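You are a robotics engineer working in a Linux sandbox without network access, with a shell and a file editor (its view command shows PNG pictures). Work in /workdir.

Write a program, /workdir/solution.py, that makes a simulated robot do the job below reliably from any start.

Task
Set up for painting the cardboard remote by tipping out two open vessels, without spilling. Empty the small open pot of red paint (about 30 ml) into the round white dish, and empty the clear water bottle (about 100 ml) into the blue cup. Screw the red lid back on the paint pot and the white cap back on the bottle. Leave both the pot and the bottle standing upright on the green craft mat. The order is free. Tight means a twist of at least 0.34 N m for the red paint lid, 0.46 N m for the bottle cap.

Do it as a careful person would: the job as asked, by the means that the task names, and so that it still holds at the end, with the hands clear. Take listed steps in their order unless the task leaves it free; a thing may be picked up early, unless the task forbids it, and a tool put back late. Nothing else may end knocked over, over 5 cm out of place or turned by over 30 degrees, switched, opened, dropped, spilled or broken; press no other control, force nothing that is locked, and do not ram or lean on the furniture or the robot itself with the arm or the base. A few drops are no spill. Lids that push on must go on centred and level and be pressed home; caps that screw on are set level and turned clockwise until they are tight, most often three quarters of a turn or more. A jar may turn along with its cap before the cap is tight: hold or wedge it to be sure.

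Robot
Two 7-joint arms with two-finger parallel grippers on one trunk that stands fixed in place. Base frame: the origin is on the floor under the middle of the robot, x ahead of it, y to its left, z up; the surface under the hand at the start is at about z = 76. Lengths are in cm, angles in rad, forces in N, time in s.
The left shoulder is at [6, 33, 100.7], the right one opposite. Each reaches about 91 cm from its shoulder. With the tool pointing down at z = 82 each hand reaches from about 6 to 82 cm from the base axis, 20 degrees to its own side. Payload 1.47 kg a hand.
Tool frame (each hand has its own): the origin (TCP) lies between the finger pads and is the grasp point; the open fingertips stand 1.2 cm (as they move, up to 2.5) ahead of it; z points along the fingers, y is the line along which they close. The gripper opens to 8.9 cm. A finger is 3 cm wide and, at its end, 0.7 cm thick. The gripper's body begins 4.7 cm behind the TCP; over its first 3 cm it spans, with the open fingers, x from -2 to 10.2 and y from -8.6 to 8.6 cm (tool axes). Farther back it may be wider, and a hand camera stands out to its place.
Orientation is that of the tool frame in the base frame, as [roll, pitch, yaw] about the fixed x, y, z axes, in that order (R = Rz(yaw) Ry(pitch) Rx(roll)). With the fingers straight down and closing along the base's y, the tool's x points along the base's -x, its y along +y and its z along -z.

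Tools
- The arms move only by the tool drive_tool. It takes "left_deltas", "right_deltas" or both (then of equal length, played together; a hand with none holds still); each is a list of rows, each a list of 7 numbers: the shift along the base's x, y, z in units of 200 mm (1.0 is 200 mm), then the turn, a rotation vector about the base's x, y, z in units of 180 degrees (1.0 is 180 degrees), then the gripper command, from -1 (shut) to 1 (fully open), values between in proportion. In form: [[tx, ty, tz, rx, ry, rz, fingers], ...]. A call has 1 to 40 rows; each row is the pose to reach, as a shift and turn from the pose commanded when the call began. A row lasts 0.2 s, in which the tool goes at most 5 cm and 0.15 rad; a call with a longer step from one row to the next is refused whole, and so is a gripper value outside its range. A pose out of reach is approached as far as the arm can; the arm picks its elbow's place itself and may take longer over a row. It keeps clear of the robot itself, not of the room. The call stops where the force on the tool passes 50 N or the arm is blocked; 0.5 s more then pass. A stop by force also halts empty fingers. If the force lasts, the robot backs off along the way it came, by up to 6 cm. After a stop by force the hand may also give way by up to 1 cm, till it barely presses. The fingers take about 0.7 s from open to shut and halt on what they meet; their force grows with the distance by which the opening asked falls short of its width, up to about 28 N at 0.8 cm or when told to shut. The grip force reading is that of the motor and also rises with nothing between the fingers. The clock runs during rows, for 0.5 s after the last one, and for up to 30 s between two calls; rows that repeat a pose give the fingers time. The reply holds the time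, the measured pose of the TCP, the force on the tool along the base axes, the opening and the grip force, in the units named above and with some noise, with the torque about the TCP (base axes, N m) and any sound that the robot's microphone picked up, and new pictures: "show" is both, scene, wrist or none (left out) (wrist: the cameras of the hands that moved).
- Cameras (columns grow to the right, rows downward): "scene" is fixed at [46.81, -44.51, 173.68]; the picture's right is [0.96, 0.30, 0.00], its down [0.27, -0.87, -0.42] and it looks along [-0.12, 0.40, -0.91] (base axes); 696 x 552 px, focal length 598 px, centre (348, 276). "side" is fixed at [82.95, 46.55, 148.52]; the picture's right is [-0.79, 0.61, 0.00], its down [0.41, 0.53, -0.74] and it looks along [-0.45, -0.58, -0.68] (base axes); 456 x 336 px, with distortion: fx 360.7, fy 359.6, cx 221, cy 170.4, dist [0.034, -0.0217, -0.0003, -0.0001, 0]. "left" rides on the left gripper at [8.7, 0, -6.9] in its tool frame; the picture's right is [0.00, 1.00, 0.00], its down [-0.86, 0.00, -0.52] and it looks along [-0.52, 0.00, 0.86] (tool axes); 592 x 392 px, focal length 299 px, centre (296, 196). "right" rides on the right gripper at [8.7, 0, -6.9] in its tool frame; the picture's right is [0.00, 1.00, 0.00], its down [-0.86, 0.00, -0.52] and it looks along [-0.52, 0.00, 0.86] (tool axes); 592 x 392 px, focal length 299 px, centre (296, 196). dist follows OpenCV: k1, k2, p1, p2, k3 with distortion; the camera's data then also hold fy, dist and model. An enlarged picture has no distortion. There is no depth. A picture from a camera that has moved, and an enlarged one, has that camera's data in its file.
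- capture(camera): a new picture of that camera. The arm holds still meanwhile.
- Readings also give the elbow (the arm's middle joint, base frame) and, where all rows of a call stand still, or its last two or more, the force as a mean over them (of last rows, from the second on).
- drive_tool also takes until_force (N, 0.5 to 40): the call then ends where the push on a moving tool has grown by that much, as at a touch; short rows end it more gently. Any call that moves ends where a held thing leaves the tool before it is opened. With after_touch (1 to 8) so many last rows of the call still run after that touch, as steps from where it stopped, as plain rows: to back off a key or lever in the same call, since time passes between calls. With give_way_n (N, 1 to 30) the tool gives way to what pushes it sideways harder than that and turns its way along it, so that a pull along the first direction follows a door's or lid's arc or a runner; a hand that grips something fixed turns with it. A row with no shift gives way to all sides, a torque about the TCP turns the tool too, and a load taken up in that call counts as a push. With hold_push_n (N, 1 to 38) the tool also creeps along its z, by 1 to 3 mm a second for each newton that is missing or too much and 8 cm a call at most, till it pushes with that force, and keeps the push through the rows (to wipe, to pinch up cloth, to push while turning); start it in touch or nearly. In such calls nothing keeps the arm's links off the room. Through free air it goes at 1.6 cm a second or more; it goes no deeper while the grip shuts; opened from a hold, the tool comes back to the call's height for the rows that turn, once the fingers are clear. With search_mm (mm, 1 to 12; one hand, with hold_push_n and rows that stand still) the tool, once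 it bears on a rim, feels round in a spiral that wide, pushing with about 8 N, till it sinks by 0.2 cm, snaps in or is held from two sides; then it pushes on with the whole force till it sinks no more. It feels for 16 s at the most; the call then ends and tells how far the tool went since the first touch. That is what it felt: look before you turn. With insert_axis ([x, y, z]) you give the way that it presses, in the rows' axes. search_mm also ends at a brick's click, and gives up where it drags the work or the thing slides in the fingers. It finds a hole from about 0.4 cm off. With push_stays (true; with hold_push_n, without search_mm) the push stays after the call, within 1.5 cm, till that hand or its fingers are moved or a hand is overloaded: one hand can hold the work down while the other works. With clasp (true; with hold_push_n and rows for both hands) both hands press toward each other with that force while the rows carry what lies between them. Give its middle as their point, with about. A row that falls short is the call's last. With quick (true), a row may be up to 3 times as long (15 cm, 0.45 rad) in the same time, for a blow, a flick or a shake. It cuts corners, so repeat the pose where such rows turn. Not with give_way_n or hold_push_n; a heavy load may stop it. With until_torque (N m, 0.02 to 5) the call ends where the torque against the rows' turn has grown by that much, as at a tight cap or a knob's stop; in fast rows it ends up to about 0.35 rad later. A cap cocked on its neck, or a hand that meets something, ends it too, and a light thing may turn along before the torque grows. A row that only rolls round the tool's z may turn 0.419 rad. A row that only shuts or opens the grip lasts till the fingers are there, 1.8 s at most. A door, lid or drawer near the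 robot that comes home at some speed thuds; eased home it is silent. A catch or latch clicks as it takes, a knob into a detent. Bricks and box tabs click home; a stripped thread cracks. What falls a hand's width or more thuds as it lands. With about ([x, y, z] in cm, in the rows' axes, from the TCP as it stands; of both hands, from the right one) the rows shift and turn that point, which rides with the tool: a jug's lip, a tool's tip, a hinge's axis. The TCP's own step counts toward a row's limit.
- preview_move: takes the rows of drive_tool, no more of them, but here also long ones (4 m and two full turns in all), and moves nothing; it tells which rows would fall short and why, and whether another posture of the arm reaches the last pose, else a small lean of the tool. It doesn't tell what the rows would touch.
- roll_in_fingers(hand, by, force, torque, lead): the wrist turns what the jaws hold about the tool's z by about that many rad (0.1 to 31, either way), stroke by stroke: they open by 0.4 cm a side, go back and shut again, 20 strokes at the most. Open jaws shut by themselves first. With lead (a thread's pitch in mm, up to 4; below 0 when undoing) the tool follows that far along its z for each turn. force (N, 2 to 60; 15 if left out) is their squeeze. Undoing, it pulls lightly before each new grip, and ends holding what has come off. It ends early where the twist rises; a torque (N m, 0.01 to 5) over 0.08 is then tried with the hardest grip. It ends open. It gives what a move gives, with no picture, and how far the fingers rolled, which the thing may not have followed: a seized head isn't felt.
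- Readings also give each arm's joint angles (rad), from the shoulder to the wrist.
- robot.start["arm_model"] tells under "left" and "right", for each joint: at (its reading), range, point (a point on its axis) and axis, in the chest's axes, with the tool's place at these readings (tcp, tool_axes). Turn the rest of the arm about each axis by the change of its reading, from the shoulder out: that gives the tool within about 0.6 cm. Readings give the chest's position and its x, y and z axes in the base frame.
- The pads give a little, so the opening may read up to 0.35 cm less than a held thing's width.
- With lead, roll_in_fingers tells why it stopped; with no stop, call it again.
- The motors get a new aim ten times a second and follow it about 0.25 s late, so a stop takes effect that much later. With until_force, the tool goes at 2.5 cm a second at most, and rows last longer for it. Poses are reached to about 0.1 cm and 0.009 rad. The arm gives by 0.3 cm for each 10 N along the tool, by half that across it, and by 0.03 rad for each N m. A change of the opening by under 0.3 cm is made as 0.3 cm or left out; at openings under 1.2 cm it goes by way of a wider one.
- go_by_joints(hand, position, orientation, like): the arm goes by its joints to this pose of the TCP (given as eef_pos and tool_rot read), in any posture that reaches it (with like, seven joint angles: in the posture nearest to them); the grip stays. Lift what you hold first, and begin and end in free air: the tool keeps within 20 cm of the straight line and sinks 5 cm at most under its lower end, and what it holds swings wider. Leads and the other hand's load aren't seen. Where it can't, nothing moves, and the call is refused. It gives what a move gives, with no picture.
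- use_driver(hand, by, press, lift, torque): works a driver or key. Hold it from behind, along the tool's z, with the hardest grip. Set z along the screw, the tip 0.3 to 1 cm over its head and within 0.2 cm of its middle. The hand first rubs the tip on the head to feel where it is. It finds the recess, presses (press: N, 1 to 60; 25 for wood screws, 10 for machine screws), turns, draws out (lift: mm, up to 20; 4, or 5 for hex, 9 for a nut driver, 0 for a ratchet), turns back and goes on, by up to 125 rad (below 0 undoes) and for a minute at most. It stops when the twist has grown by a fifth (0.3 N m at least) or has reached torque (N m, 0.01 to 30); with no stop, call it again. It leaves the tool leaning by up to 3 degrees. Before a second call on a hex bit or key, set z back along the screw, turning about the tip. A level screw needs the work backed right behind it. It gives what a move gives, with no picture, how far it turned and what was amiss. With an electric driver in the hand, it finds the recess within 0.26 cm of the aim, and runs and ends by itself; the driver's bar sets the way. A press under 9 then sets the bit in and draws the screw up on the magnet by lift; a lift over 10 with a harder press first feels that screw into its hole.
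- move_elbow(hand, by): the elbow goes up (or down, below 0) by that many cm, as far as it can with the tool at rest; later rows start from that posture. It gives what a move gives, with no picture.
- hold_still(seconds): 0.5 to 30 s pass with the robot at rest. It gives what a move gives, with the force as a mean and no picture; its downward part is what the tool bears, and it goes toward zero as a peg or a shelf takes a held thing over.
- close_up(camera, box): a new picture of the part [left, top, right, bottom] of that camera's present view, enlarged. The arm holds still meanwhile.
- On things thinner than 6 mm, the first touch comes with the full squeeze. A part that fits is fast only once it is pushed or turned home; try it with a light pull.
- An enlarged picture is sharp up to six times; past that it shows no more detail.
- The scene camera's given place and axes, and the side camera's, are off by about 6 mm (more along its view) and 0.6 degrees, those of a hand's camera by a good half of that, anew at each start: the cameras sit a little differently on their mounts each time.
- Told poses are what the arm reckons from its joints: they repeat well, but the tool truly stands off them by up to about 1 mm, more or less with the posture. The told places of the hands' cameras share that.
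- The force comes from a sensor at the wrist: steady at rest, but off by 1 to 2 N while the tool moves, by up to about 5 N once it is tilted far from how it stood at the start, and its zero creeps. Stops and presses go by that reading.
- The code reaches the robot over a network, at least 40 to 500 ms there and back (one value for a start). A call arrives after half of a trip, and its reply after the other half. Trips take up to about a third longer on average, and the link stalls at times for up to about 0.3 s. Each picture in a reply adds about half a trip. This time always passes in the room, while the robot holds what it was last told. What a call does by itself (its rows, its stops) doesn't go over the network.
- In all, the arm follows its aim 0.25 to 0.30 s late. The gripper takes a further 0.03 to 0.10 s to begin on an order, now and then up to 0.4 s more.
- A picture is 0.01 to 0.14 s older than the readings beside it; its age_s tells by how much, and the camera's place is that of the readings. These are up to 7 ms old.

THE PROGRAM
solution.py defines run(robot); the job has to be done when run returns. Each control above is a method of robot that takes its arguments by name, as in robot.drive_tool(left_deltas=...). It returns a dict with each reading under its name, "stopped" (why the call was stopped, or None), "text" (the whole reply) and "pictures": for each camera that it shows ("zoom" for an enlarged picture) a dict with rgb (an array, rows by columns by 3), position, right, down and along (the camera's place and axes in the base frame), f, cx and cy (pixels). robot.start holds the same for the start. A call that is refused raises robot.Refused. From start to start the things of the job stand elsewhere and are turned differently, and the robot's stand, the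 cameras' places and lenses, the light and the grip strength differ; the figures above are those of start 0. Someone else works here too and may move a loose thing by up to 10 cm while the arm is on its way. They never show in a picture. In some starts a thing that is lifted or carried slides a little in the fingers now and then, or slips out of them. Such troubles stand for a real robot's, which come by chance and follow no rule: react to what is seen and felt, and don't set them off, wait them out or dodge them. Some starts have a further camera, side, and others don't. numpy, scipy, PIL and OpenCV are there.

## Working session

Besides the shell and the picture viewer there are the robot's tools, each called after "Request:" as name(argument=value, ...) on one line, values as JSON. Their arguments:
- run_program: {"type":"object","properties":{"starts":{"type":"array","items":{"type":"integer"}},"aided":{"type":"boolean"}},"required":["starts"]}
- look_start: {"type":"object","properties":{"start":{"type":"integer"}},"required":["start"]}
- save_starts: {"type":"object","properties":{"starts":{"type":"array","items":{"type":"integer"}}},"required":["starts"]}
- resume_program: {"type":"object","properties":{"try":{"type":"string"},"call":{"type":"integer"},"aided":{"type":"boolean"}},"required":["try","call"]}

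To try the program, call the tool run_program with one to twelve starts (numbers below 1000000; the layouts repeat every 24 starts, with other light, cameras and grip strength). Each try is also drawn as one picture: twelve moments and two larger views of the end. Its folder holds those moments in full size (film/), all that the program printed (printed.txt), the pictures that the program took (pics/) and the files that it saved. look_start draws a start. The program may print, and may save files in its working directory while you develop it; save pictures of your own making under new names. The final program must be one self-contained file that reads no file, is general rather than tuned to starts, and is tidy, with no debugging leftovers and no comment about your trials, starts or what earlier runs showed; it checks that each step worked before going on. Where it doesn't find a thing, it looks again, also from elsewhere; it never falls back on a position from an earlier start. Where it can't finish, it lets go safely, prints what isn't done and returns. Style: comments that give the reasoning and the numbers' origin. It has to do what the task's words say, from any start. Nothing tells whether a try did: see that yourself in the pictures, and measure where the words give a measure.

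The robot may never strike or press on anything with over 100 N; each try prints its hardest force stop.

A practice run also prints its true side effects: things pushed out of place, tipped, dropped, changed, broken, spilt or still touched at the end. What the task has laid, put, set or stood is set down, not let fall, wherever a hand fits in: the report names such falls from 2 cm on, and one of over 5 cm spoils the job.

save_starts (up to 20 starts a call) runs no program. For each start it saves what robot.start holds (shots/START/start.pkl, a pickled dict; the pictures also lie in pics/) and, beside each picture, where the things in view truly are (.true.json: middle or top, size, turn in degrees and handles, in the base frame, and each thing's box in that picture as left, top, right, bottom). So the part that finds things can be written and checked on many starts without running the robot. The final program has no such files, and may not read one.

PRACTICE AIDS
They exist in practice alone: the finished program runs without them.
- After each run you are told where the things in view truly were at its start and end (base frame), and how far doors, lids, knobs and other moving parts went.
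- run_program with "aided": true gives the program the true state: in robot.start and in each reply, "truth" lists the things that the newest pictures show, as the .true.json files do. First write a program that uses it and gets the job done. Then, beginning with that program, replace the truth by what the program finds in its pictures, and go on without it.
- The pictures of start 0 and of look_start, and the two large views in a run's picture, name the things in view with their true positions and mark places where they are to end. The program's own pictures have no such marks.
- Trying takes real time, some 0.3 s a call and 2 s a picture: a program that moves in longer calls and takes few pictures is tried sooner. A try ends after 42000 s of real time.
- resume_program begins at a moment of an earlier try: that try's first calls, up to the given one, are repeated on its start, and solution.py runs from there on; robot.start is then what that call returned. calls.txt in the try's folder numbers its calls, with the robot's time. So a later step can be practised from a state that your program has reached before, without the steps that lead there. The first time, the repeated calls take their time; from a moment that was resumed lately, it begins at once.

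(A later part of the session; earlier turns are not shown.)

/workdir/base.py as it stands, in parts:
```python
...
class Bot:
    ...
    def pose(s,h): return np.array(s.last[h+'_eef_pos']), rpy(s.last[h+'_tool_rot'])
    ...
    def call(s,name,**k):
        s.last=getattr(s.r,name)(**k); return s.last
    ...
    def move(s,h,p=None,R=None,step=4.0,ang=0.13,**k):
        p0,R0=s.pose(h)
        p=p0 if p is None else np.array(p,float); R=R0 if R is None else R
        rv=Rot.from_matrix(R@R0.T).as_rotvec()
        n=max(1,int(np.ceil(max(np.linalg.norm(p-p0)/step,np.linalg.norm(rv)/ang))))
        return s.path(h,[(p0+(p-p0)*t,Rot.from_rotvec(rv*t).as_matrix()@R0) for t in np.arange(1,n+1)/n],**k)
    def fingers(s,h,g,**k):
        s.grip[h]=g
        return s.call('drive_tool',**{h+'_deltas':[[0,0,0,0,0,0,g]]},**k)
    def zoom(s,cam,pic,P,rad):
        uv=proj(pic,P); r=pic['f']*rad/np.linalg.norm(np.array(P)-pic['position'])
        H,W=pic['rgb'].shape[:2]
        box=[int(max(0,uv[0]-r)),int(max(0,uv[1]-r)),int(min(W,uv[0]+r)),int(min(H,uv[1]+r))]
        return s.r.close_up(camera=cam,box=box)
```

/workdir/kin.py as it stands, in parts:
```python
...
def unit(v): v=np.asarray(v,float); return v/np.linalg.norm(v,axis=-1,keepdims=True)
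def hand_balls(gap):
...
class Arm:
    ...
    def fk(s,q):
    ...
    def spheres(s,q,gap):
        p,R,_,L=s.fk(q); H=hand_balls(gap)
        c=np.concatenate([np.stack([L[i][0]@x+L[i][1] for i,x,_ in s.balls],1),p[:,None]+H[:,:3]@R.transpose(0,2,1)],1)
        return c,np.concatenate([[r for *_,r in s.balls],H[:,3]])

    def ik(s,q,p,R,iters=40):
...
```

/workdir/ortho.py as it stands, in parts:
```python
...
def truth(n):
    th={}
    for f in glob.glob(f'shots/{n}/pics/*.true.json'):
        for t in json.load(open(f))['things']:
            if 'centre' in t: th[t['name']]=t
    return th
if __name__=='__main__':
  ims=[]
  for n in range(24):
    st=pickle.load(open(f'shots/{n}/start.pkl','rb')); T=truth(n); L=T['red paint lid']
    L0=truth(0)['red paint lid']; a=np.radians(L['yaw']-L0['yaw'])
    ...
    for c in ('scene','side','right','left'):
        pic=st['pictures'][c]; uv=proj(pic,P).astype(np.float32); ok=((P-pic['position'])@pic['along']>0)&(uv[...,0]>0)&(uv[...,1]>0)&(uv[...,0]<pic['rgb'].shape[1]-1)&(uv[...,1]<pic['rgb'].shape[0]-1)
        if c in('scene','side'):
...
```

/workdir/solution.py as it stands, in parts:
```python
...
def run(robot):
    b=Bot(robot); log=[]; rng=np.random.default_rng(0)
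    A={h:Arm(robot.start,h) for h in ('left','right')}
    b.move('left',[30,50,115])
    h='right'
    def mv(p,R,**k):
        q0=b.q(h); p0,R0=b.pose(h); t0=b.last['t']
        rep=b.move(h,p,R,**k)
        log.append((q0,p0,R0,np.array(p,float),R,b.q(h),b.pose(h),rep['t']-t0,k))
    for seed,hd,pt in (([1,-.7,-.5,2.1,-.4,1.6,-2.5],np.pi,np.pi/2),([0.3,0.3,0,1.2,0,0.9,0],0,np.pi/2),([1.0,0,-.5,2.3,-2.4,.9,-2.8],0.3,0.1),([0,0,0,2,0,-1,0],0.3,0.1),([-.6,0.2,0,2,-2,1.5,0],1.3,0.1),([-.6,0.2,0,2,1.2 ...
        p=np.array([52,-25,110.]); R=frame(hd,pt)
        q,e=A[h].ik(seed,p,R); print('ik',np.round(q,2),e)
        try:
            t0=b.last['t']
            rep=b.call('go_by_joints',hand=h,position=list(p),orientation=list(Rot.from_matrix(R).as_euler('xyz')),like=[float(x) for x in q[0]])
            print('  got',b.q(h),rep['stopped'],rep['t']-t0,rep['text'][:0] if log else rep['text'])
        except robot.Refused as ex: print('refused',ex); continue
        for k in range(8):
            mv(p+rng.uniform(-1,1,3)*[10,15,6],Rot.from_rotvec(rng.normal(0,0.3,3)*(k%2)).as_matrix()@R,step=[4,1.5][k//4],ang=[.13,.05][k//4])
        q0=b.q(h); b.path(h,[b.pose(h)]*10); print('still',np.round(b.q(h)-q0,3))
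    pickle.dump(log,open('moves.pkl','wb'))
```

View /workdir/tmp/a.png

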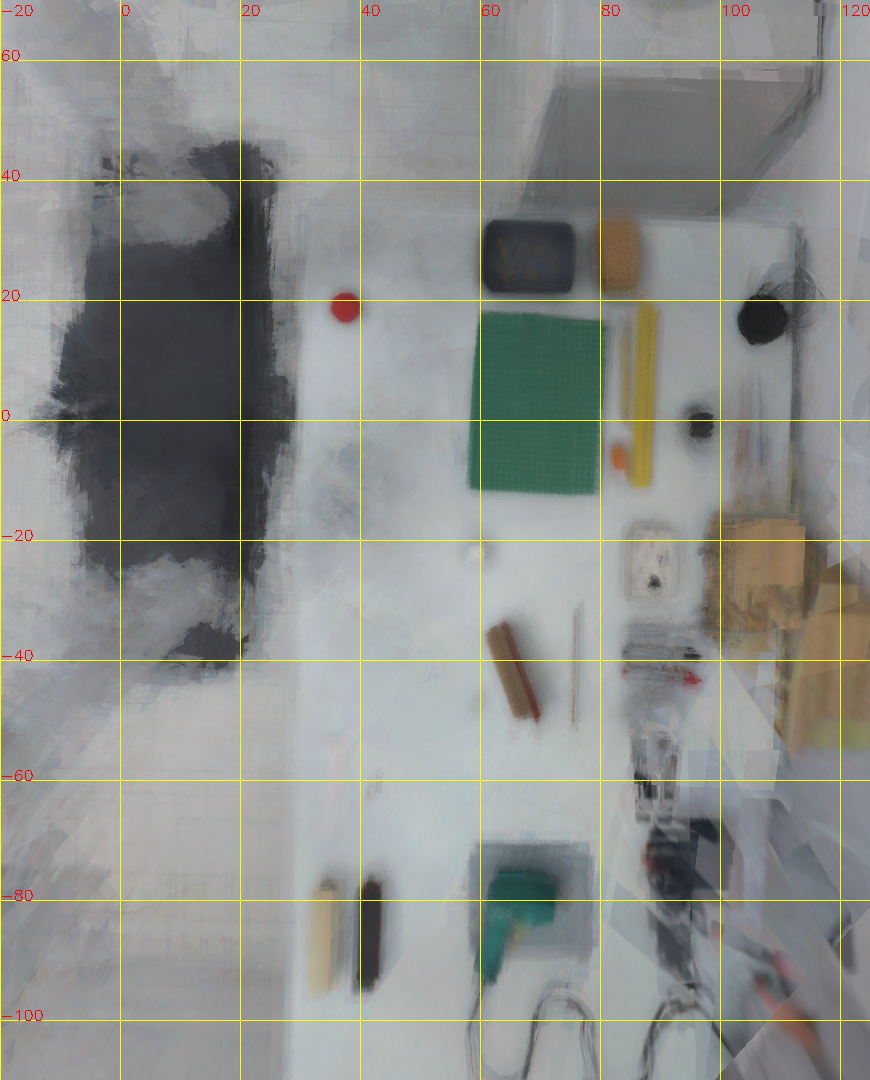

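View /workdir/tmp/b.png

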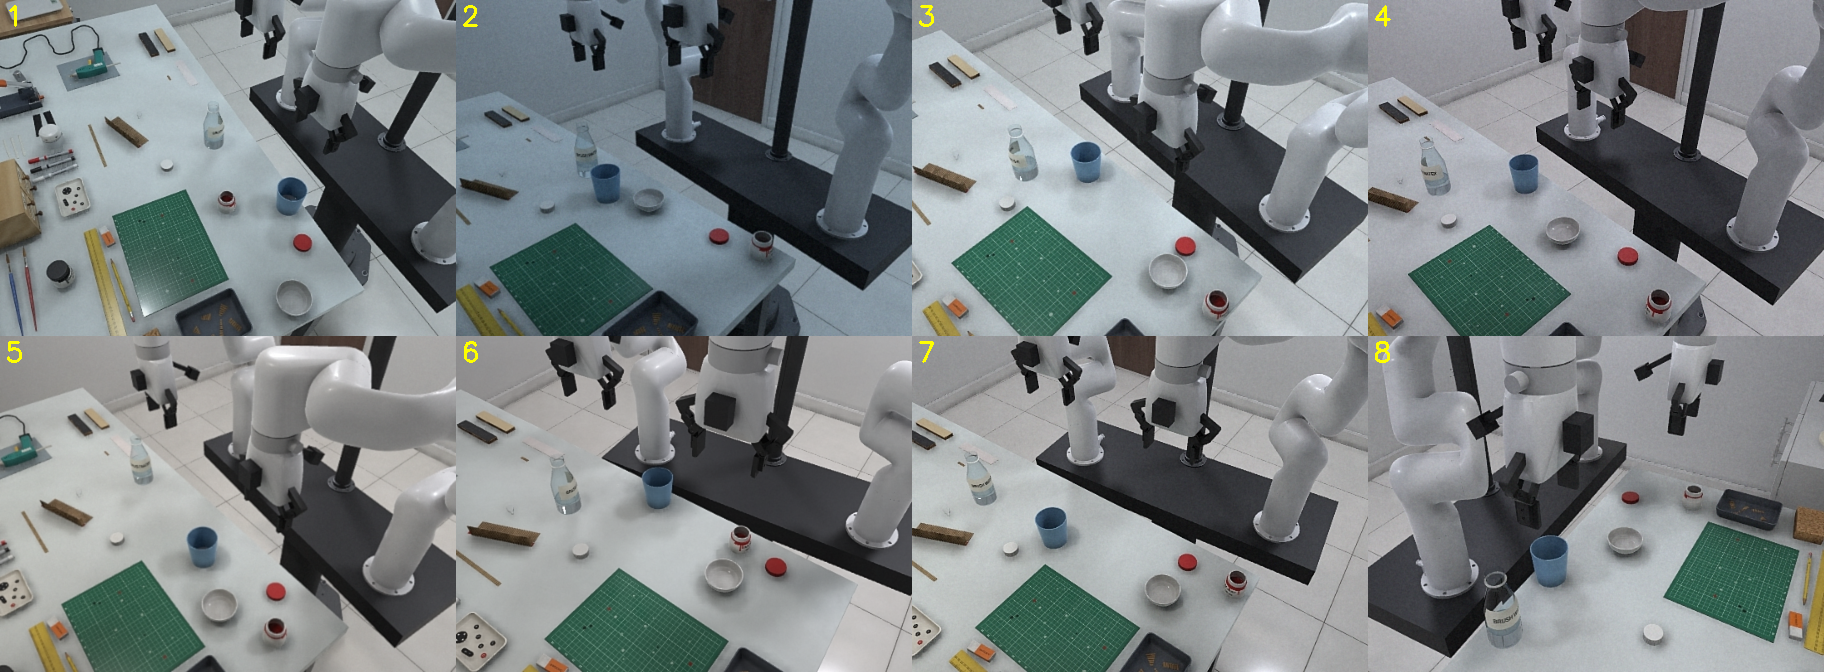

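```bash
cd /workdir; cat > plan.py <<'E'
from kin import *
TABLE=76.0
UP=np.array([0,0,1.])
def frames(k):
    h,p,r=k[...,3],k[...,4],k[...,5]
    z=np.stack([np.cos(h)*np.cos(p),np.sin(h)*np.cos(p),-np.sin(p)],-1)
    x=np.stack([np.cos(h)*np.sin(p),np.sin(h)*np.sin(p),np.cos(p)],-1)
    y=np.cross(z,x); c,s=np.cos(r)[...,None],np.sin(r)[...,None]
    return np.stack([c*x+s*y,c*y-s*x,z],-1)
def between(a,b,n):
    a,b=np.broadcast_arrays(np.atleast_2d(a),np.atleast_2d(b))
    return a[:,None]+(b-a)[:,None]*(np.arange(1,n+1)/n)[:,None]
def follow(arm,q,keys,iters=2):
    q=np.broadcast_to(q,(len(keys),7)); R=frames(keys); out=[]; bad=np.zeros(len(keys)); 
    for t in range(keys.shape[1]):
        q,e=arm.ik(q,keys[:,t,:3],R[:,t],iters+1); out.append(q); bad=np.maximum(bad,e)
    return np.stack(out,1),bad
SIZE={'pot':(2.6,5.4),'lid':(2.4,1.2),'dish':(4.25,3.0),'bottle':(3.2,16.8),'cap':(1.9,1.6),'cup':(4.0,8.5)}
NAMES={'pot':'red paint pot','lid':'red paint lid','dish':'mixing dish','bottle':'water bottle','cap':'bottle cap','cup':'brush water cup','mat':'green craft mat'}
VESSEL={'bottle':dict(mouth=1.5,gap=6.4,grip=8.0,ahead=0.6,pitch=np.radians(8),tilt=np.radians(125),low=np.radians(5),
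                      balls=[(2.3,3.9),(5.5,3.3),(8,3.3),(10,3.3),(12.5,2.5),(15.7,1.9)],top=16.8),
        'pot':dict(mouth=1.9,gap=5.2,grip=2.6,ahead=0.3,pitch=np.radians(37),tilt=np.radians(130),low=np.radians(8),
                   balls=[(1.8,3.1),(3.9,2.6)],top=5.4)}
def room(arm,qs,gap,things,load=None,other=None):
    """clearance per path"""
    n,T,_=qs.shape; c,r=arm.spheres(qs.reshape(-1,7),gap); na=len(arm.balls)
    big=(r>3.5)
    d=(c[...,2]-r-TABLE-np.where(big,2.5,-1.0)).min(1)
    if load is not None:
        p,R,_,_=arm.fk(qs.reshape(-1,7))
        c=np.concatenate([c,p[:,None]+load[:,:3]@R.transpose(0,2,1)],1); r=np.concatenate([r,load[:,3]])
    for (x,y,rad,top) in things:
        h=np.hypot(c[...,0]-x,c[...,1]-y)-rad; v=c[...,2]-top
        d=np.minimum(d,(np.hypot(np.maximum(h,0),np.maximum(v,0))-r).min(1))
    cc,rr=c[:,7:],r[7:]
    for (x,y,rad,top) in ((6,33,7,107),(6,-33,7,107),(-2,0,4,200)):
        h=np.hypot(cc[...,0]-x,cc[...,1]-y)-rad; v=cc[...,2]-top
        d=np.minimum(d,(np.hypot(np.maximum(h,0),np.maximum(v,0))-rr).min(1)-1)
    for i in (0,1):
        d=np.minimum(d,(np.linalg.norm(c[:,9:]-c[:,i:i+1],axis=2)-r[9:]-r[i]).min(1)-1)
    return d.reshape(n,T).min(1)
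def ease(arm,qs):
    lim=np.minimum(qs-arm.lo,arm.hi-qs).min((1,2))
    J=arm.fk(qs.reshape(-1,7))[2]; J[:,:3]/=20
    sv=np.sqrt(np.abs(np.linalg.eigvalsh(J@J.transpose(0,2,1))[:,0])).reshape(qs.shape[:2]).min(1)
    return lim,sv
def rate(arm,qs,bad,gap,things,load=None,want=3.0):
    d=room(arm,qs,gap,things,load); lim,sv=ease(arm,qs)
    return np.minimum.reduce([np.minimum(d/want,1),np.minimum(lim/0.3,1),np.minimum(sv/0.2,1),1-bad/0.02])
def held(v):
    p=v['pitch']; a=np.array([np.cos(p),0,-np.sin(p)])
    foot=np.array([0,0,v['ahead']])-a*v['grip']
    return foot,a
def load_balls(v,foot,a): return np.array([list(foot+a*h)+[r] for h,r in v['balls']])
def stand_keys(xy,z,heading,pitch,foot):
    k=np.zeros((len(heading),6)); k[:,3]=heading; k[:,4]=pitch
    k[:,:3]=np.concatenate([np.broadcast_to(xy,(len(k),2)),np.full((len(k),1),z)],1)-frames(k)@foot
    return k
def pour_keys(v,foot,a,heading,side,low,target,things,T=19):
    p0=np.arcsin(-a[2]); n=len(heading); u=np.linspace(0.002,1,T)
    rmax=np.arccos(np.clip((np.cos(v['tilt'])-np.sin(p0)*np.sin(low))/(np.cos(p0)*np.cos(low)),-1,1))
    k=np.zeros((n,T,6)); k[...,3]=heading[:,None]; k[...,4]=p0+(low[:,None]-p0)*u; k[...,5]=(side*rmax)[:,None]*u
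    R=frames(k); ax=R@a; tilt=np.arccos(np.clip(ax[...,2],-1,1)); out=unit(ax[...,:2]+1e-9)
    out[:,0]=out[:,1]
    lip=R@(foot+a*v['top'])+v['mouth']*np.concatenate([out*np.cos(tilt)[...,None],-np.sin(tilt)[...,None]],-1)
    back=np.interp(tilt,np.radians([80,120]),[1.0,0.3])
    k[...,:2]=np.array(target[:2])-out*back[...,None]-lip[...,:2]
    B=np.vstack([hand_balls(v['gap']),load_balls(v,foot,a)]); c=np.einsum('ntij,bj->ntbi',R,B[:,:3]); c[...,:2]+=k[:,:,None,:2]
    need=TABLE+np.where(B[:,3]>3.95,4.6,1.3)+B[:,3]-c[...,2]
    for t in [target]+things:
        m=B[:,3]+(1.0 if t is target else 2.2)
        h=np.maximum(np.hypot(c[...,0]-t[0],c[...,1]-t[1])-t[2],0)
        need=np.maximum(need,np.where(h<m,t[3]+np.sqrt(np.maximum(m*m-h*h,0))-c[...,2],0))
    z=np.maximum(need.max(-1),target[3]+1.5-lip[...,2])
    for t in range(1,T): z[:,t]=np.maximum(z[:,t],z[:,t-1]-1.2)
    for t in range(T-2,-1,-1): z[:,t]=np.maximum(z[:,t],z[:,t+1]-1.2)
    k[...,2]=z
    fall=np.where(tilt>np.radians(60),z+lip[...,2]-target[3],0).max(1)
    return k,tilt,fall
def cyl(name,xy): return (xy[0],xy[1],SIZE[name][0],TABLE+SIZE[name][1])
def carry_keys(a,b,z,n=10):
    a,b=np.broadcast_arrays(np.atleast_2d(a),np.atleast_2d(b)); a1=a.copy(); b1=b.copy()
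    a1[:,2]=np.maximum(a[:,2],z); b1[:,2]=np.maximum(b[:,2],z)
    return np.concatenate([between(a,a1,3),between(a1,b1,n),between(b1,b,3)],1)
E
cat > study.py <<'E'
from plan import *
from ortho import truth
import sys
np.set_printoptions(precision=2,suppress=True,linewidth=220)
def layout(n):
    T=truth(n); L=T['red paint lid']; T0=truth(0); a=np.radians(L['yaw']-T0['red paint lid']['yaw']); W={}
    for k,nm in NAMES.items():
        if nm in T: W[k]=np.array(T[nm]['centre'][:2])
        else:
            d=np.array(T0[nm]['centre'][:2])-T0['red paint lid']['centre'][:2]
            W[k]=np.array(L['centre'][:2])+[np.cos(a)*d[0]-np.sin(a)*d[1],np.sin(a)*d[0]+np.cos(a)*d[1]]
    return W
if __name__=='__main__':
  name=sys.argv[1]; hand={'bottle':'right','pot':'left'}[name]; rec={'bottle':'cup','pot':'dish'}[name]; sg=1 if hand=='right' else -1
  for n in range(24):
    t0=time.time()
    st=pickle.load(open(f'shots/{n}/start.pkl','rb')); arm=Arm(st,hand); W=layout(n); v=VESSEL[name]
    if name=='pot': W['bottle']=W['mat']+[-4,-9]
    things=[cyl(k,W[k]) for k in SIZE if k!=name]; foot,a=held(v)
    heads=sg*np.radians(np.arange(-40,200,10)); 
    g=stand_keys(W[name],TABLE,heads,v['pitch'],foot)
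    pre=g.copy(); pre[:,:3]-=frames(g)[:,:,2]*9; hov=pre.copy(); hov[:,2]=104
    best=[]
    seeds=np.array([[j1,0,j3,1.8,j5,1.2,-1] for j1 in (-.6,.4) for j3 in (0,-.8) for j5 in (-2,0,1,2)])
    K=np.repeat(np.arange(len(g)),len(seeds)); q,e=arm.ik(np.tile(seeds,(len(g),1)),hov[K,:3],frames(hov[K]))
    qs,bad=follow(arm,q,np.concatenate([between(hov[K],pre[K],5),between(pre[K],g[K],4)],1))
    s=rate(arm,qs,np.maximum(bad,e),8.9,things,want=2)
    okh=sorted(set(np.round(np.degrees(heads[K[s>0.7]])*sg).astype(int)))
    top=np.argsort(-s)[:60]; top=top[s[top]>0.3]
    H,S,Lo=[x.ravel() for x in np.meshgrid(sg*np.radians(np.arange(-20,170,15)),[-1,1],[v['low']])]
    oth=[cyl(k,W[k]) for k in SIZE if k not in(name,rec)]
    pk,tilt,fall=pour_keys(v,foot,a,H,S,Lo,cyl(rec,W[rec]),oth)
    I,J=[x.ravel() for x in np.meshgrid(top,np.arange(len(H)))]
    path=np.concatenate([carry_keys(g[K[I]],pk[J,0],TABLE+11+v['grip'])[:,1:],pk[J]],1)
    q2,bad=follow(arm,qs[I,-1],path)
    s2=rate(arm,q2,bad,v['gap'],oth,load_balls(v,foot,a),want=2)
    tot=np.minimum(s[I],s2)-0.03*fall[J]-0.03*np.abs(heads[K[I]]-H[J]); b=np.argmax(tot)
    print(n,'ok',okh[:1],okh[-1:],len(okh),'head %d pour %d side %d s %.2f %.2f fall %.1f'%(np.degrees(heads[K[I[b]]]),np.degrees(H[J[b]]),S[J[b]],s[I[b]],s2[b],fall[J[b]]),qs[I[b],-1],q2[b,-1],'%.1fs'%(time.time()-t0))
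E
python3 study.py bottle; python3 study.py pot
```

```text
0 ok [np.int64(50)] [np.int64(190)] 11 head 90 pour 70 side 1 s 1.00 0.94 fall 4.3 [ 1.39 -0.86 -2.18  2.29  0.34  1.37 -2.42] [ 2.   -1.18 -1.62  2.46  1.99  0.25 -1.13] 2.0s
1 ok [np.int64(60)] [np.int64(140)] 9 head 130 pour 130 side 1 s 1.00 0.99 fall 4.3 [-0.38  0.81  0.14  1.7   0.6   1.91 -2.71] [ 0.08  0.35  0.3   2.28  1.19  1.58 -0.41] 2.1s
2 ok [np.int64(50)] [np.int64(130)] 9 head 100 pour 100 side 1 s 1.00 0.99 fall 4.3 [-0.4   0.66 -0.05  1.98  0.98  1.75 -2.74] [-0.14  0.27 -0.    2.36  1.25  1.65 -0.46] 2.2s
3 ok [np.int64(50)] [np.int64(120)] 8 head 100 pour 100 side 1 s 1.00 0.99 fall 4.3 [-0.26  0.71  0.05  1.89  1.15  1.62 -2.63] [-0.14  0.04  0.15  2.69  1.39  1.55 -0.53] 2.3s
4 ok [np.int64(30)] [np.int64(100)] 8 head 100 pour 100 side 1 s 0.99 0.98 fall 4.3 [-0.48  1.02  0.03  1.32  0.99  1.89 -2.47] [-0.33  0.11 -0.02  2.59  1.06  1.71 -0.56] 2.4s
5 ok [np.int64(40)] [np.int64(120)] 9 head 100 pour 100 side 1 s 1.00 0.99 fall 4.3 [-0.57  0.73 -0.02  1.84  0.84  1.83 -2.73] [-0.06  0.27  0.43  2.41  1.64  1.31 -0.46] 2.3s
6 ok [np.int64(40)] [np.int64(140)] 11 head 140 pour 160 side 1 s 0.60 0.20 fall 4.3 [-0.47  0.92  0.07  1.47  0.31  2.14 -2.88] [ 0.03  0.31 -0.08  2.28  0.34  2.02 -0.78] 2.0s
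7 ok [np.int64(30)] [np.int64(120)] 10 head 80 pour 100 side 1 s 1.00 0.96 fall 4.3 [ 1.36 -0.97 -2.19  2.09  0.35  1.37 -2.33] [ 1.81 -0.35 -2.06  2.53  0.99  1.43 -0.4 ] 2.3s
8 ok [np.int64(40)] [np.int64(190)] 15 head 160 pour 160 side -1 s 1.00 0.98 fall 5.0 [ 0.61  1.24 -1.11  1.86  0.38  2.16  2.34] [ 0.83  0.65 -0.8   1.98  0.65  2.27  0.93] 2.2s
9 ok [np.int64(80)] [np.int64(160)] 9 head 130 pour 130 side 1 s 1.00 0.99 fall 4.3 [-0.13  0.62  0.13  2.06  0.83  1.69 -2.74] [ 0.14  0.61 -0.01  1.82  1.07  1.86 -0.33] 2.3s
10 ok [np.int64(80)] [np.int64(190)] 12 head 160 pour 160 side 1 s 1.00 0.98 fall 4.3 [-0.16  0.79  0.33  1.79  0.39  1.89 -2.71] [ 0.31  0.72  0.04  1.63  0.8   2.07 -0.37] 2.2s
11 ok [np.int64(20)] [np.int64(100)] 9 head 70 pour 130 side 1 s 1.00 0.97 fall 4.3 [ 1.24 -0.99 -2.21  2.02  0.37  1.39 -2.32] [ 1.98 -0.16 -2.05  2.65  0.77  1.69 -0.54] 2.2s
12 ok [np.int64(80)] [np.int64(170)] 10 head 130 pour 130 side 1 s 1.00 0.99 fall 4.3 [-0.15  0.64  0.1   2.02  0.79  1.73 -2.76] [ 0.07  0.24  0.09  2.41  1.04  1.72 -0.5 ] 2.1s
13 ok [np.int64(120)] [np.int64(160)] 5 head 140 pour 145 side 1 s 1.00 0.99 fall 4.3 [ 0.37  0.75 -0.06  1.82  1.05  1.77 -2.66] [ 0.5   0.24 -0.27  2.41  0.89  1.86 -0.6 ] 2.2s
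14 ok [np.int64(50)] [np.int64(190)] 9 head 90 pour 130 side 1 s 1.00 0.93 fall 4.3 [ 1.32 -0.85 -2.17  2.32  0.31  1.38 -2.42] [ 2.1  -0.22 -2.11  2.6   0.8   1.64 -0.5 ] 2.2s
15 ok [np.int64(40)] [np.int64(130)] 10 head 100 pour 100 side 1 s 1.00 0.99 fall 4.3 [-0.56  0.71 -0.03  1.88  0.84  1.82 -2.75] [-0.24  0.1   0.19  2.62  1.32  1.57 -0.52] 2.2s
16 ok [np.int64(50)] [np.int64(130)] 9 head 100 pour 100 side 1 s 1.00 0.99 fall 4.3 [-0.41  0.67 -0.06  1.96  0.96  1.77 -2.75] [-0.25  0.08 -0.05  2.64  1.11  1.68 -0.56] 2.2s
17 ok [np.int64(-40)] [np.int64(90)] 4 head -40 pour -20 side -1 s 0.96 0.99 fall 4.3 [ 1.05  0.62  0.24  2.08 -1.23  1.73  2.77] [ 0.87  0.19  0.06  2.48 -1.8   1.37  0.48] 1.3s
18 ok [np.int64(40)] [np.int64(130)] 10 head 100 pour 100 side 1 s 1.00 0.99 fall 4.3 [-0.57  0.71 -0.03  1.87  0.83  1.83 -2.75] [-0.36  0.01  0.08  2.72  1.11  1.66 -0.57] 2.2s
19 ok [np.int64(70)] [np.int64(160)] 10 head 130 pour 130 side 1 s 1.00 0.99 fall 4.3 [-0.34  0.72  0.16  1.88  0.64  1.82 -2.73] [-0.08  0.28  0.1   2.35  0.91  1.79 -0.52] 2.2s
20 ok [np.int64(90)] [np.int64(120)] 4 head 119 pour 160 side 1 s 1.00 0.98 fall 4.3 [-0.27  0.66  0.19  2.01  0.88  1.65 -2.69] [ 0.06  0.37 -0.07  2.18  0.39  2.04 -0.75] 2.3s
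21 ok [np.int64(30)] [np.int64(190)] 12 head 90 pour 100 side 1 s 1.00 0.96 fall 4.3 [ 1.27 -0.95 -2.19  2.14  0.19  1.54 -2.36] [ 1.66 -0.23 -2.02  2.62  0.96  1.54 -0.47] 2.2s
22 ok [np.int64(30)] [np.int64(110)] 9 head 100 pour 100 side 1 s 1.00 0.99 fall 4.3 [-0.68  0.85 -0.03  1.61  0.77  1.96 -2.7 ] [-0.36 -0.01  0.18  2.75  1.21  1.63 -0.56] 2.1s
23 ok [] [] 0 head 180 pour 160 side 1 s 0.53 0.98 fall 4.3 [ 0.04  1.01  0.48  1.45  0.25  2.04 -2.57] [ 0.01  0.49 -0.06  1.99  0.37  2.12 -0.74] 0.6s
0 ok [np.int64(-40)] [np.int64(130)] 18 head -100 pour -100 side -1 s 0.98 0.98 fall 4.7 [ 0.66  0.75 -0.79  1.95  1.39  1.52 -2.61] [ 1.05  0.46 -0.46  2.35  2.01  1.44  0.02] 2.1s
1 ok [np.int64(-40)] [np.int64(140)] 9 head -100 pour -100 side -1 s 0.98 0.99 fall 4.7 [ 0.95  0.71 -0.64  1.94  1.6   1.23 -2.42] [ 0.32  0.9  -0.87  1.87  1.37  2.21 -0.08] 2.0s
2 ok [np.int64(80)] [np.int64(190)] 10 head -100 pour -100 side -1 s 0.98 0.93 fall 4.7 [ 1.26 -0.86 -1.84  2.68 -0.13  0.83 -2.05] [ 2.44 -0.93 -1.99  2.3   1.2   0.66  0.1 ] 2.1s
3 ok [np.int64(40)] [np.int64(180)] 12 head -70 pour -70 side -1 s 0.98 0.98 fall 4.7 [-0.5   0.27 -0.2   2.47  1.03  1.15 -2.74] [-0.41  0.29 -0.13  2.56  1.36  1.53 -0.12] 2.0s
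4 ok [np.int64(50)] [np.int64(190)] 15 head -70 pour -70 side -1 s 0.98 0.98 fall 4.7 [-0.36  0.23 -0.09  2.54  1.23  1.03 -2.7 ] [-0.2   0.3   0.51  2.59  2.15  1.15 -0.24] 2.0s
5 ok [np.int64(50)] [np.int64(190)] 15 head -100 pour -100 side -1 s 0.98 0.99 fall 4.7 [-0.24  0.4  -0.15  2.26  0.85  1.27 -2.74] [-0.09  0.59 -0.13  2.03  1.21  1.69  0.05] 2.2s
6 ok [] [] 0 head 40 pour 20 side 1 s 0.47 0.98 fall 4.7 [ 0.94  0.35  0.38  2.37 -1.    1.25  2.77] [ 0.91  0.35  0.29  2.47 -1.6   1.52  0.07] 0.7s
7 ok [np.int64(70)] [np.int64(190)] 11 head -90 pour -85 side -1 s 0.98 0.95 fall 4.7 [ 1.1  -0.98 -1.85  2.72 -0.29  0.78 -1.88] [ 1.78 -0.87 -1.93  2.52  0.96  0.77  0.16] 2.1s
8 ok [np.int64(-40)] [np.int64(150)] 15 head -100 pour -100 side -1 s 0.98 0.98 fall 4.7 [ 0.54  0.52 -0.59  2.18  1.27  1.31 -2.66] [ 0.74  0.43 -0.24  2.33  1.87  1.4   0.  ] 2.1s
9 ok [np.int64(70)] [np.int64(170)] 9 head -100 pour -100 side -1 s 0.98 0.96 fall 4.7 [ 1.16 -0.9  -1.85  2.64 -0.23  0.94 -2.04] [ 2.06 -0.81 -2.38  1.99  0.65  1.43  0.31] 2.0s
10 ok [np.int64(-40)] [np.int64(150)] 14 head -70 pour -70 side -1 s 0.98 0.98 fall 9.3 [ 0.26  0.3  -0.49  2.47  1.47  1.06 -2.66] [ 0.46  0.25 -0.2   2.48  2.1   1.24 -0.02] 2.0s
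11 ok [np.int64(-20)] [np.int64(190)] 14 head -100 pour -100 side -1 s 0.98 0.98 fall 4.7 [ 0.21  0.3  -0.29  2.44  1.13  1.15 -2.72] [ 0.31  0.46 -0.06  2.26  1.6   1.44  0.02] 2.1s
12 ok [np.int64(150)] [np.int64(190)] 5 head -160 pour -160 side 1 s 0.96 0.99 fall 4.7 [-2.24 -1.6   1.6   1.63  1.15  2.39  2.57] [-2.53 -0.92  2.28  1.84  0.45  2.22  0.05] 1.9s
13 ok [np.int64(90)] [np.int64(190)] 6 head -110 pour -115 side -1 s 0.98 0.95 fall 4.7 [ 1.11 -0.85 -1.8   2.75 -0.26  1.   -2.12] [ 2.15 -0.64 -2.32  2.3   0.67  1.39  0.18] 2.1s
14 ok [np.int64(-40)] [np.int64(160)] 13 head -110 pour -115 side -1 s 0.98 0.98 fall 4.7 [ 0.52  0.55 -0.57  2.12  1.14  1.4  -2.71] [ 0.74  0.38 -0.52  2.48  1.4   1.67 -0.11] 2.1s
15 ok [np.int64(80)] [np.int64(190)] 10 head -100 pour -100 side -1 s 0.98 0.95 fall 4.7 [ 1.09 -0.93 -1.82  2.73 -0.29  0.91 -1.99] [ 2.2  -0.88 -1.95  2.45  1.08  0.73  0.12] 2.1s
16 ok [np.int64(-40)] [np.int64(190)] 15 head -100 pour -100 side -1 s 0.98 0.98 fall 4.7 [ 0.05  0.25 -0.2   2.5   1.05  1.13 -2.74] [0.22 0.47 0.15 2.25 1.65 1.31 0.01] 2.2s
17 ok [np.int64(-40)] [np.int64(130)] 13 head -70 pour -70 side -1 s 0.98 0.99 fall 4.7 [ 0.31  0.45 -0.57  2.29  1.48  1.15 -2.6 ] [ 0.36  0.35 -0.41  2.5   1.87  1.46 -0.06] 2.2s
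18 ok [np.int64(-40)] [np.int64(150)] 13 head -70 pour -70 side -1 s 0.98 0.98 fall 7.1 [ 0.25  0.31 -0.53  2.48  1.44  1.09 -2.67] [ 0.34  0.51  0.31  2.19  2.42  0.97 -0.22] 2.0s
19 ok [np.int64(80)] [np.int64(130)] 6 head -100 pour -100 side -1 s 0.98 0.93 fall 4.7 [ 1.25 -0.87 -1.84  2.71 -0.14  0.82 -2.03] [ 1.99 -0.75 -2.37  2.09  0.65  1.42  0.26] 2.1s
20 ok [np.int64(-40)] [np.int64(160)] 14 head -100 pour -100 side -1 s 0.98 0.98 fall 4.7 [ 0.11  0.44 -0.37  2.22  1.01  1.3  -2.72] [ 0.52  0.19  0.07  2.71  1.94  1.33 -0.18] 2.1s
21 ok [np.int64(-40)] [np.int64(120)] 17 head -110 pour -115 side -1 s 0.98 0.98 fall 4.7 [ 0.57  1.11 -1.08  1.63  1.43  1.97 -2.75] [ 1.12  0.8  -1.03  2.24  1.62  2.12 -0.05] 2.0s
22 ok [np.int64(-40)] [np.int64(190)] 14 head -100 pour -100 side -1 s 0.98 0.98 fall 4.7 [-0.44  0.22  0.15  2.55  0.88  1.11 -2.75] [-0.27  0.37  0.31  2.45  1.34  1.39 -0.05] 2.1s
23 ok [np.int64(90)] [np.int64(140)] 6 head -100 pour -100 side -1 s 0.98 0.89 fall 4.7 [ 1.18 -0.89 -1.8   2.83 -0.2   0.74 -1.98] [ 2.1  -0.76 -2.21  2.25  0.82  1.15  0.25] 2.1s
```

```bash
cd /workdir; cat > exp_common.py <<'E'
np.set_printoptions(precision=2,suppress=True,linewidth=220)
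def world(b):
    W=getattr(b,'W',{})
    for t in b.last['truth']:
        for k,nm in NAMES.items():
            if t['name']==nm and 'centre' in t: W[k]=np.array(t['centre'][:2]); b.__dict__.setdefault('T',{})[k]=t
    b.W=W; return W
def run_keys(b,h,keys,step=4,ang=0.13,**kw):
    poses=[]; p0,R0=b.pose(h)
    for k in np.atleast_2d(keys):
        p,R=k[:3],frames(k); rv=Rot.from_matrix(R@R0.T).as_rotvec()
        n=max(1,int(np.ceil(max(np.linalg.norm(p-p0)/step,np.linalg.norm(rv)/ang))))
        poses+=[(p0+(p-p0)*t,Rot.from_rotvec(rv*t).as_matrix()@R0) for t in np.arange(1,n+1)/n]; p0,R0=p,R
    return b.path(h,poses,**kw)
def swing(b,h,k,q):
    rep=b.call('go_by_joints',hand=h,position=[float(x) for x in k[:3]],orientation=list(Rot.from_matrix(frames(k)).as_euler('xyz')),like=[float(x) for x in q])
    print('swing',q,b.q(h))
def pour_job(b,A,name,hand,spot,pics=True):
    W=world(b); arm=A[hand]; v=VESSEL[name]; rec={'bottle':'cup','pot':'dish'}[name]; sg=1 if hand=='right' else -1
    things=[cyl(k,W[k]) for k in SIZE if k!=name]; foot,a=held(v)
    heads=sg*np.radians(np.arange(-40,200,10)); 
    g=stand_keys(W[name],TABLE,heads,v['pitch'],foot)
    pre=g.copy(); pre[:,:3]-=frames(g)[:,:,2]*9; hov=pre.copy(); hov[:,2]=112
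    seeds=np.array([[j1,0,j3,1.8,j5,1.2,-1] for j1 in (-.6,.4) for j3 in (0,-.8) for j5 in (-2,0,1,2)])
    K=np.repeat(np.arange(len(g)),len(seeds)); q,e=arm.ik(np.tile(seeds,(len(g),1)),hov[K,:3],frames(hov[K]))
    qs,bad=follow(arm,q,np.concatenate([between(hov[K],pre[K],5),between(pre[K],g[K],4)],1))
    s=rate(arm,qs,np.maximum(bad,e),8.9,things,want=2)
    top=np.argsort(-s)[:60]; top=top[s[top]>0.3]
    H,S,Lo=[x.ravel() for x in np.meshgrid(sg*np.radians(np.arange(-20,170,15)),[-1,1],[v['low']])]
    oth=[cyl(k,W[k]) for k in SIZE if k not in(name,rec)]
    pk,tilt,fall=pour_keys(v,foot,a,H,S,Lo,cyl(rec,W[rec]),oth)
    I,J=[x.ravel() for x in np.meshgrid(top,np.arange(len(H)))]
    carry=carry_keys(g[K[I]],pk[J,0],TABLE+11+v['grip'])
    q2,bad=follow(arm,qs[I,-1],np.concatenate([carry[:,1:],pk[J]],1))
    s2=rate(arm,q2,bad,v['gap'],oth,load_balls(v,foot,a),want=2)
    tot=np.minimum(s[I],s2)-0.03*fall[J]-0.03*np.abs(heads[K[I]]-H[J])-0.02*np.abs(q[I]-b.q(hand)).sum(1); x=np.argmax(tot); i,j=I[x],J[x]
    print(name,'head',np.degrees(heads[K[i]]),np.degrees(H[j]),S[j],s[i],s2[x])
    swing(b,hand,hov[K[i]],q[i])
    run_keys(b,hand,pre[K[i]],show='wrist'); 
    b.zoom(hand,b.last['pictures'][hand],list(W[name])+[TABLE+v['top']/2],v['top']*.8)
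    run_keys(b,hand,g[K[i]],step=1.5)
    print('q',b.q(hand),qs[i,-1])
    def weigh(tag,t=1):
        r=b.call('hold_still',seconds=t); world(b); print(tag,'t',r['t'],'F',r[hand+'_contact_force'],'T',r[hand+'_torque'],'gap',r[hand+'_finger_gap'],r[hand+'_grasp_force'],b.T[name]['centre'],b.T[name]['tilt'])
    weigh('open'); b.fingers(hand,-1); weigh('shut')
    run_keys(b,hand,carry[x,:3],step=1.5,show='wrist'); weigh('lifted')
    run_keys(b,hand,carry[x,3:],step=2,ang=0.08); weigh('there')
    for t in range(1,pk.shape[1]):
        run_keys(b,hand,pk[j,t],step=1,ang=0.05)
        if tilt[j,t]>0.8:
            if pics:
                b.r.capture(camera=hand)
                b.zoom('side',b.r.start['pictures']['side'],list(W[rec])+[TABLE+SIZE[rec][1]+2],12 if name=='bottle' else 8)
            weigh('tilt %.0f'%np.degrees(tilt[j,t]))
    for _ in range(3): weigh('end',2); b.r.capture(camera=hand)
    print(b.last['text']); print(b.last['truth'][:2])
    run_keys(b,hand,pk[j,::-1],step=2,ang=0.1,show='both'); weigh('back')
    hs=sg*np.radians(np.arange(0,130,10)); pl=stand_keys(spot,TABLE+.3+.3,hs,v['pitch'],foot)
    c=carry_keys(pk[j,0],pl,TABLE+11+v['grip']); q3,bad=follow(arm,b.q(hand),c)
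    s3=rate(arm,q3,bad,v['gap'],oth+[cyl(rec,W[rec])],None,want=2); m=np.argmax(s3); print('place',np.degrees(hs[m]),s3)
    run_keys(b,hand,c[m],step=3)
    k=pl[m].copy(); k[2]-=1; r=run_keys(b,hand,k,step=.2,until_force=4); print(b.pose(hand)[0],pl[m]); weigh('down')
    b.fingers(hand,1); k=pl[m].copy(); k[:3]-=frames(k)[:,2]*9; k2=k.copy(); k2[2]=112
    run_keys(b,hand,[k,k2],step=2.5,show='both'); weigh('free')
E
build(){ (cat base.py; tail -n +2 kin.py; tail -n +2 plan.py; cat exp_common.py; cat $1) > solution.py; }
cat > e1.py <<'E'
def run(robot):
    b=Bot(robot); A={h:Arm(robot.start,h) for h in ('left','right')}; W=world(b)
    b.move('left',[38,36,114])
    pour_job(b,A,'bottle','right',W['mat']+[-5,-9])
    b.move('right',[40,-35,114])
    pour_job(b,A,'pot','left',W['mat']+[-5,9])
E
build e1.py; cat > build.sh <<'E'
(cat base.py; tail -n +2 kin.py; tail -n +2 plan.py; cat exp_common.py; cat $1) > solution.py
E
```

```text
(no output)
```

Request:
run_program(starts=[0], aided=true)

```text
start 0: the program ran to its end; ended at 220 s after 160 calls; force stops 0; side effects: none; picture: runs/006_start0/film.png
truly, at the start (base frame, cm): red paint pot middle [53.4, 16.5, 78.7], turned -116.0 degrees; mixing dish middle [35.5, -10.9, 77.5], turned -93.0 degrees; green craft mat top [69.7, 2.9, 76.3], turned -92.0 degrees; water bottle middle [35.8, -36.9, 84.4], turned -85.0 degrees; brush water cup middle [51.5, -6.5, 80.3], turned -141.0 degrees; red paint lid middle [37.6, 18.8, 76.6], turned -92.0 degrees; bottle cap middle [59.5, -21.8, 76.8], turned -92.0 degrees; green craft mat middle [69.7, 2.9, 76.1], turned -93.0 degrees; card offcut middle [64.4, 24.5, 76.5], turned 38.0 degrees; card offcut middle [63.5, 28.6, 76.5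], turned -67.0 degrees
truly, at the end (base frame, cm): red paint pot middle [64.7, 11.9, 79.0], turned -86.0 degrees; mixing dish middle [35.5, -10.9, 77.5], turned -93.0 degrees; green craft mat top [69.7, 2.9, 76.3], turned -92.0 degrees; water bottle middle [64.7, -6.0, 84.7], turned -84.0 degrees; brush water cup middle [51.5, -6.5, 80.3], turned -141.0 degrees; card offcut middle [64.4, 24.5, 76.5], turned 38.0 degrees; card offcut middle [68.5, 24.1, 76.5], turned -22.0 degrees; scrap tray middle [67.8, 26.5, 77.5], turned -92.0 degrees; card offcut middle [63.5, 28.6, 76.5], turned -67.0 degrees; card offcut middle [66.6, 27.7, 76.5], turned -112.0 degrees; card offcut middle [71.6, 25.9, 76.5], turned 123.0 degrees; card offcut middle [70.1, 28.8, 76.5], turned 8.0 degrees; green craft mat middle [69.7, 2.9, 76.1], turned -93.0 degrees; red paint lid middle [37.6, 18.8, 76.6], turned -92.0 degrees; sanding block middle [82.3, 27.1, 77.5], turned -87.0 degrees; pencil middle [83.8, 8.6, 76.4], turned -90.0 degrees
7, 0.3, -1.0] T [-0.1, -0.06, 0.09] gap 5.11 27.0 [33.5, -13.2, 83.8] 98
tilt 105 t 171.5 F [-0.7, 0.1, -0.9] T [-0.08, -0.07, 0.1] gap 5.11 27.7 [33.8, -12.9, 83.8] 105
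tilt 112 t 175.0 F [-0.6, 0.3, -0.8] T [-0.09, -0.06, 0.08] gap 5.11 27.3 [34.3, -12.7, 83.5] 112
tilt 119 t 178.4 F [-0.8, 0.5, -1.1] T [-0.13, -0.07, 0.1] gap 5.11 26.9 [34.6, -12.4, 84.3] 118
tilt 125 t 181.9 F [-0.7, -0.4, -1.2] T [-0.13, -0.06, 0.11] gap 5.11 26.9 [34.9, -12.2, 85.2] 125
tilt 130 t 185.4 F [-0.6, 0.0, -1.1] T [-0.11, -0.06, 0.09] gap 5.11 26.8 [35.1, -11.9, 86.0] 130
end t 188.0 F [-0.9, 0.1, -1.0] T [-0.12, -0.06, 0.12] gap 5.11 27.3 [35.1, -11.9, 86.0] 130
end t 190.8 F [-0.6, 0.0, -1.1] T [-0.12, -0.05, 0.09] gap 5.11 27.6 [35.1, -11.9, 86.0] 130
end t 193.6 F [-0.8, 0.2, -0.9] T [-0.1, -0.06, 0.12] gap 5.11 27.3 [35.1, -11.9, 86.0] 130
t: 193.6
left_eef_pos: [35.08, -11.72, 86.23]
left_tool_rot: [1.918, 1.14, 0.4]
left_contact_force: [-0.8, 0.2, -0.9]
left_mean force: [-0.74, 0.14, -1.03]
left_torque: [-0.1, -0.06, 0.12]
left_finger_gap: 5.11
left_grasp_force: 27.3
left_joint angles: [0.672, 0.332, 0.035, 2.47, 2.292, 1.185, -0.161]
left_elbow: [17.2, 23.81, 126.68]
right_eef_pos: [40.0, -35.0, 114.07]
right_tool_rot: [3.103, -1.433, 1.604]
right_contact_force: [-0.5, -0.6, -0.9]
right_mean force: [-0.58, -0.71, -0.75]
right_torque: [0.16, -0.01, -0.09]
right_finger_gap: 8.89
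right_grasp_force: 0.0
right_joint angles: [1.307, 0.096, -2.094, 2.066, 1.086, 2.211, -2.278]
right_elbow: [10.4, -33.98, 130.1]
chest position: [-0.0, -0.0, 100.7]
chest axes: [[1.0, 0.0, 0.0], [0.0, 1.0, 0.0], [0.0, 0.0, 1.0]]
[{'name': 'red paint pot', 'centre': [35.1, -11.9, 86.0], 'size': [5.2, 5.2, 5.4], 'yaw': -35.0, 'tilt': 130, 'foot_top_z': [81.7, 90.3]}, {'name': 'mixing dish', 'centre': [35.5, -10.9, 77.5], 'size': [8.5, 8.3, 3.0], 'yaw': -93.0, 'tilt': 0, 'foot_top_z': [76.0, 79.0]}]
back t 203.7 F [-0.3, 0.2, -1.0] T [-0.09, -0.06, 0.03] gap 5.11 27.5 [32.8, -12.0, 84.0] 1
place -50.0 [-10.43  -3.22   0.77   0.91   1.     1.     1.     1.     1.     1.     0.99   0.98   0.9 ]
stopped stopped in row 4 (left hand): the force on the tool changed by as much as was asked; the commanded pose now lies on the row's line, as far along as the tool got
[64.53 12.15 79.06] [64.55 12.08 79.38 -0.87  0.65  0.  ]
down t 213.3 F [-0.5, 0.0, -0.5] T [-0.05, -0.11, 0.03] gap 5.11 26.9 [64.7, 11.9, 79.0] 0
free t 220.1 F [-0.4, -0.1, -0.9] T [-0.06, -0.13, 0.04] gap 8.89 0.1 [64.7, 11.9, 79.0] 0
```

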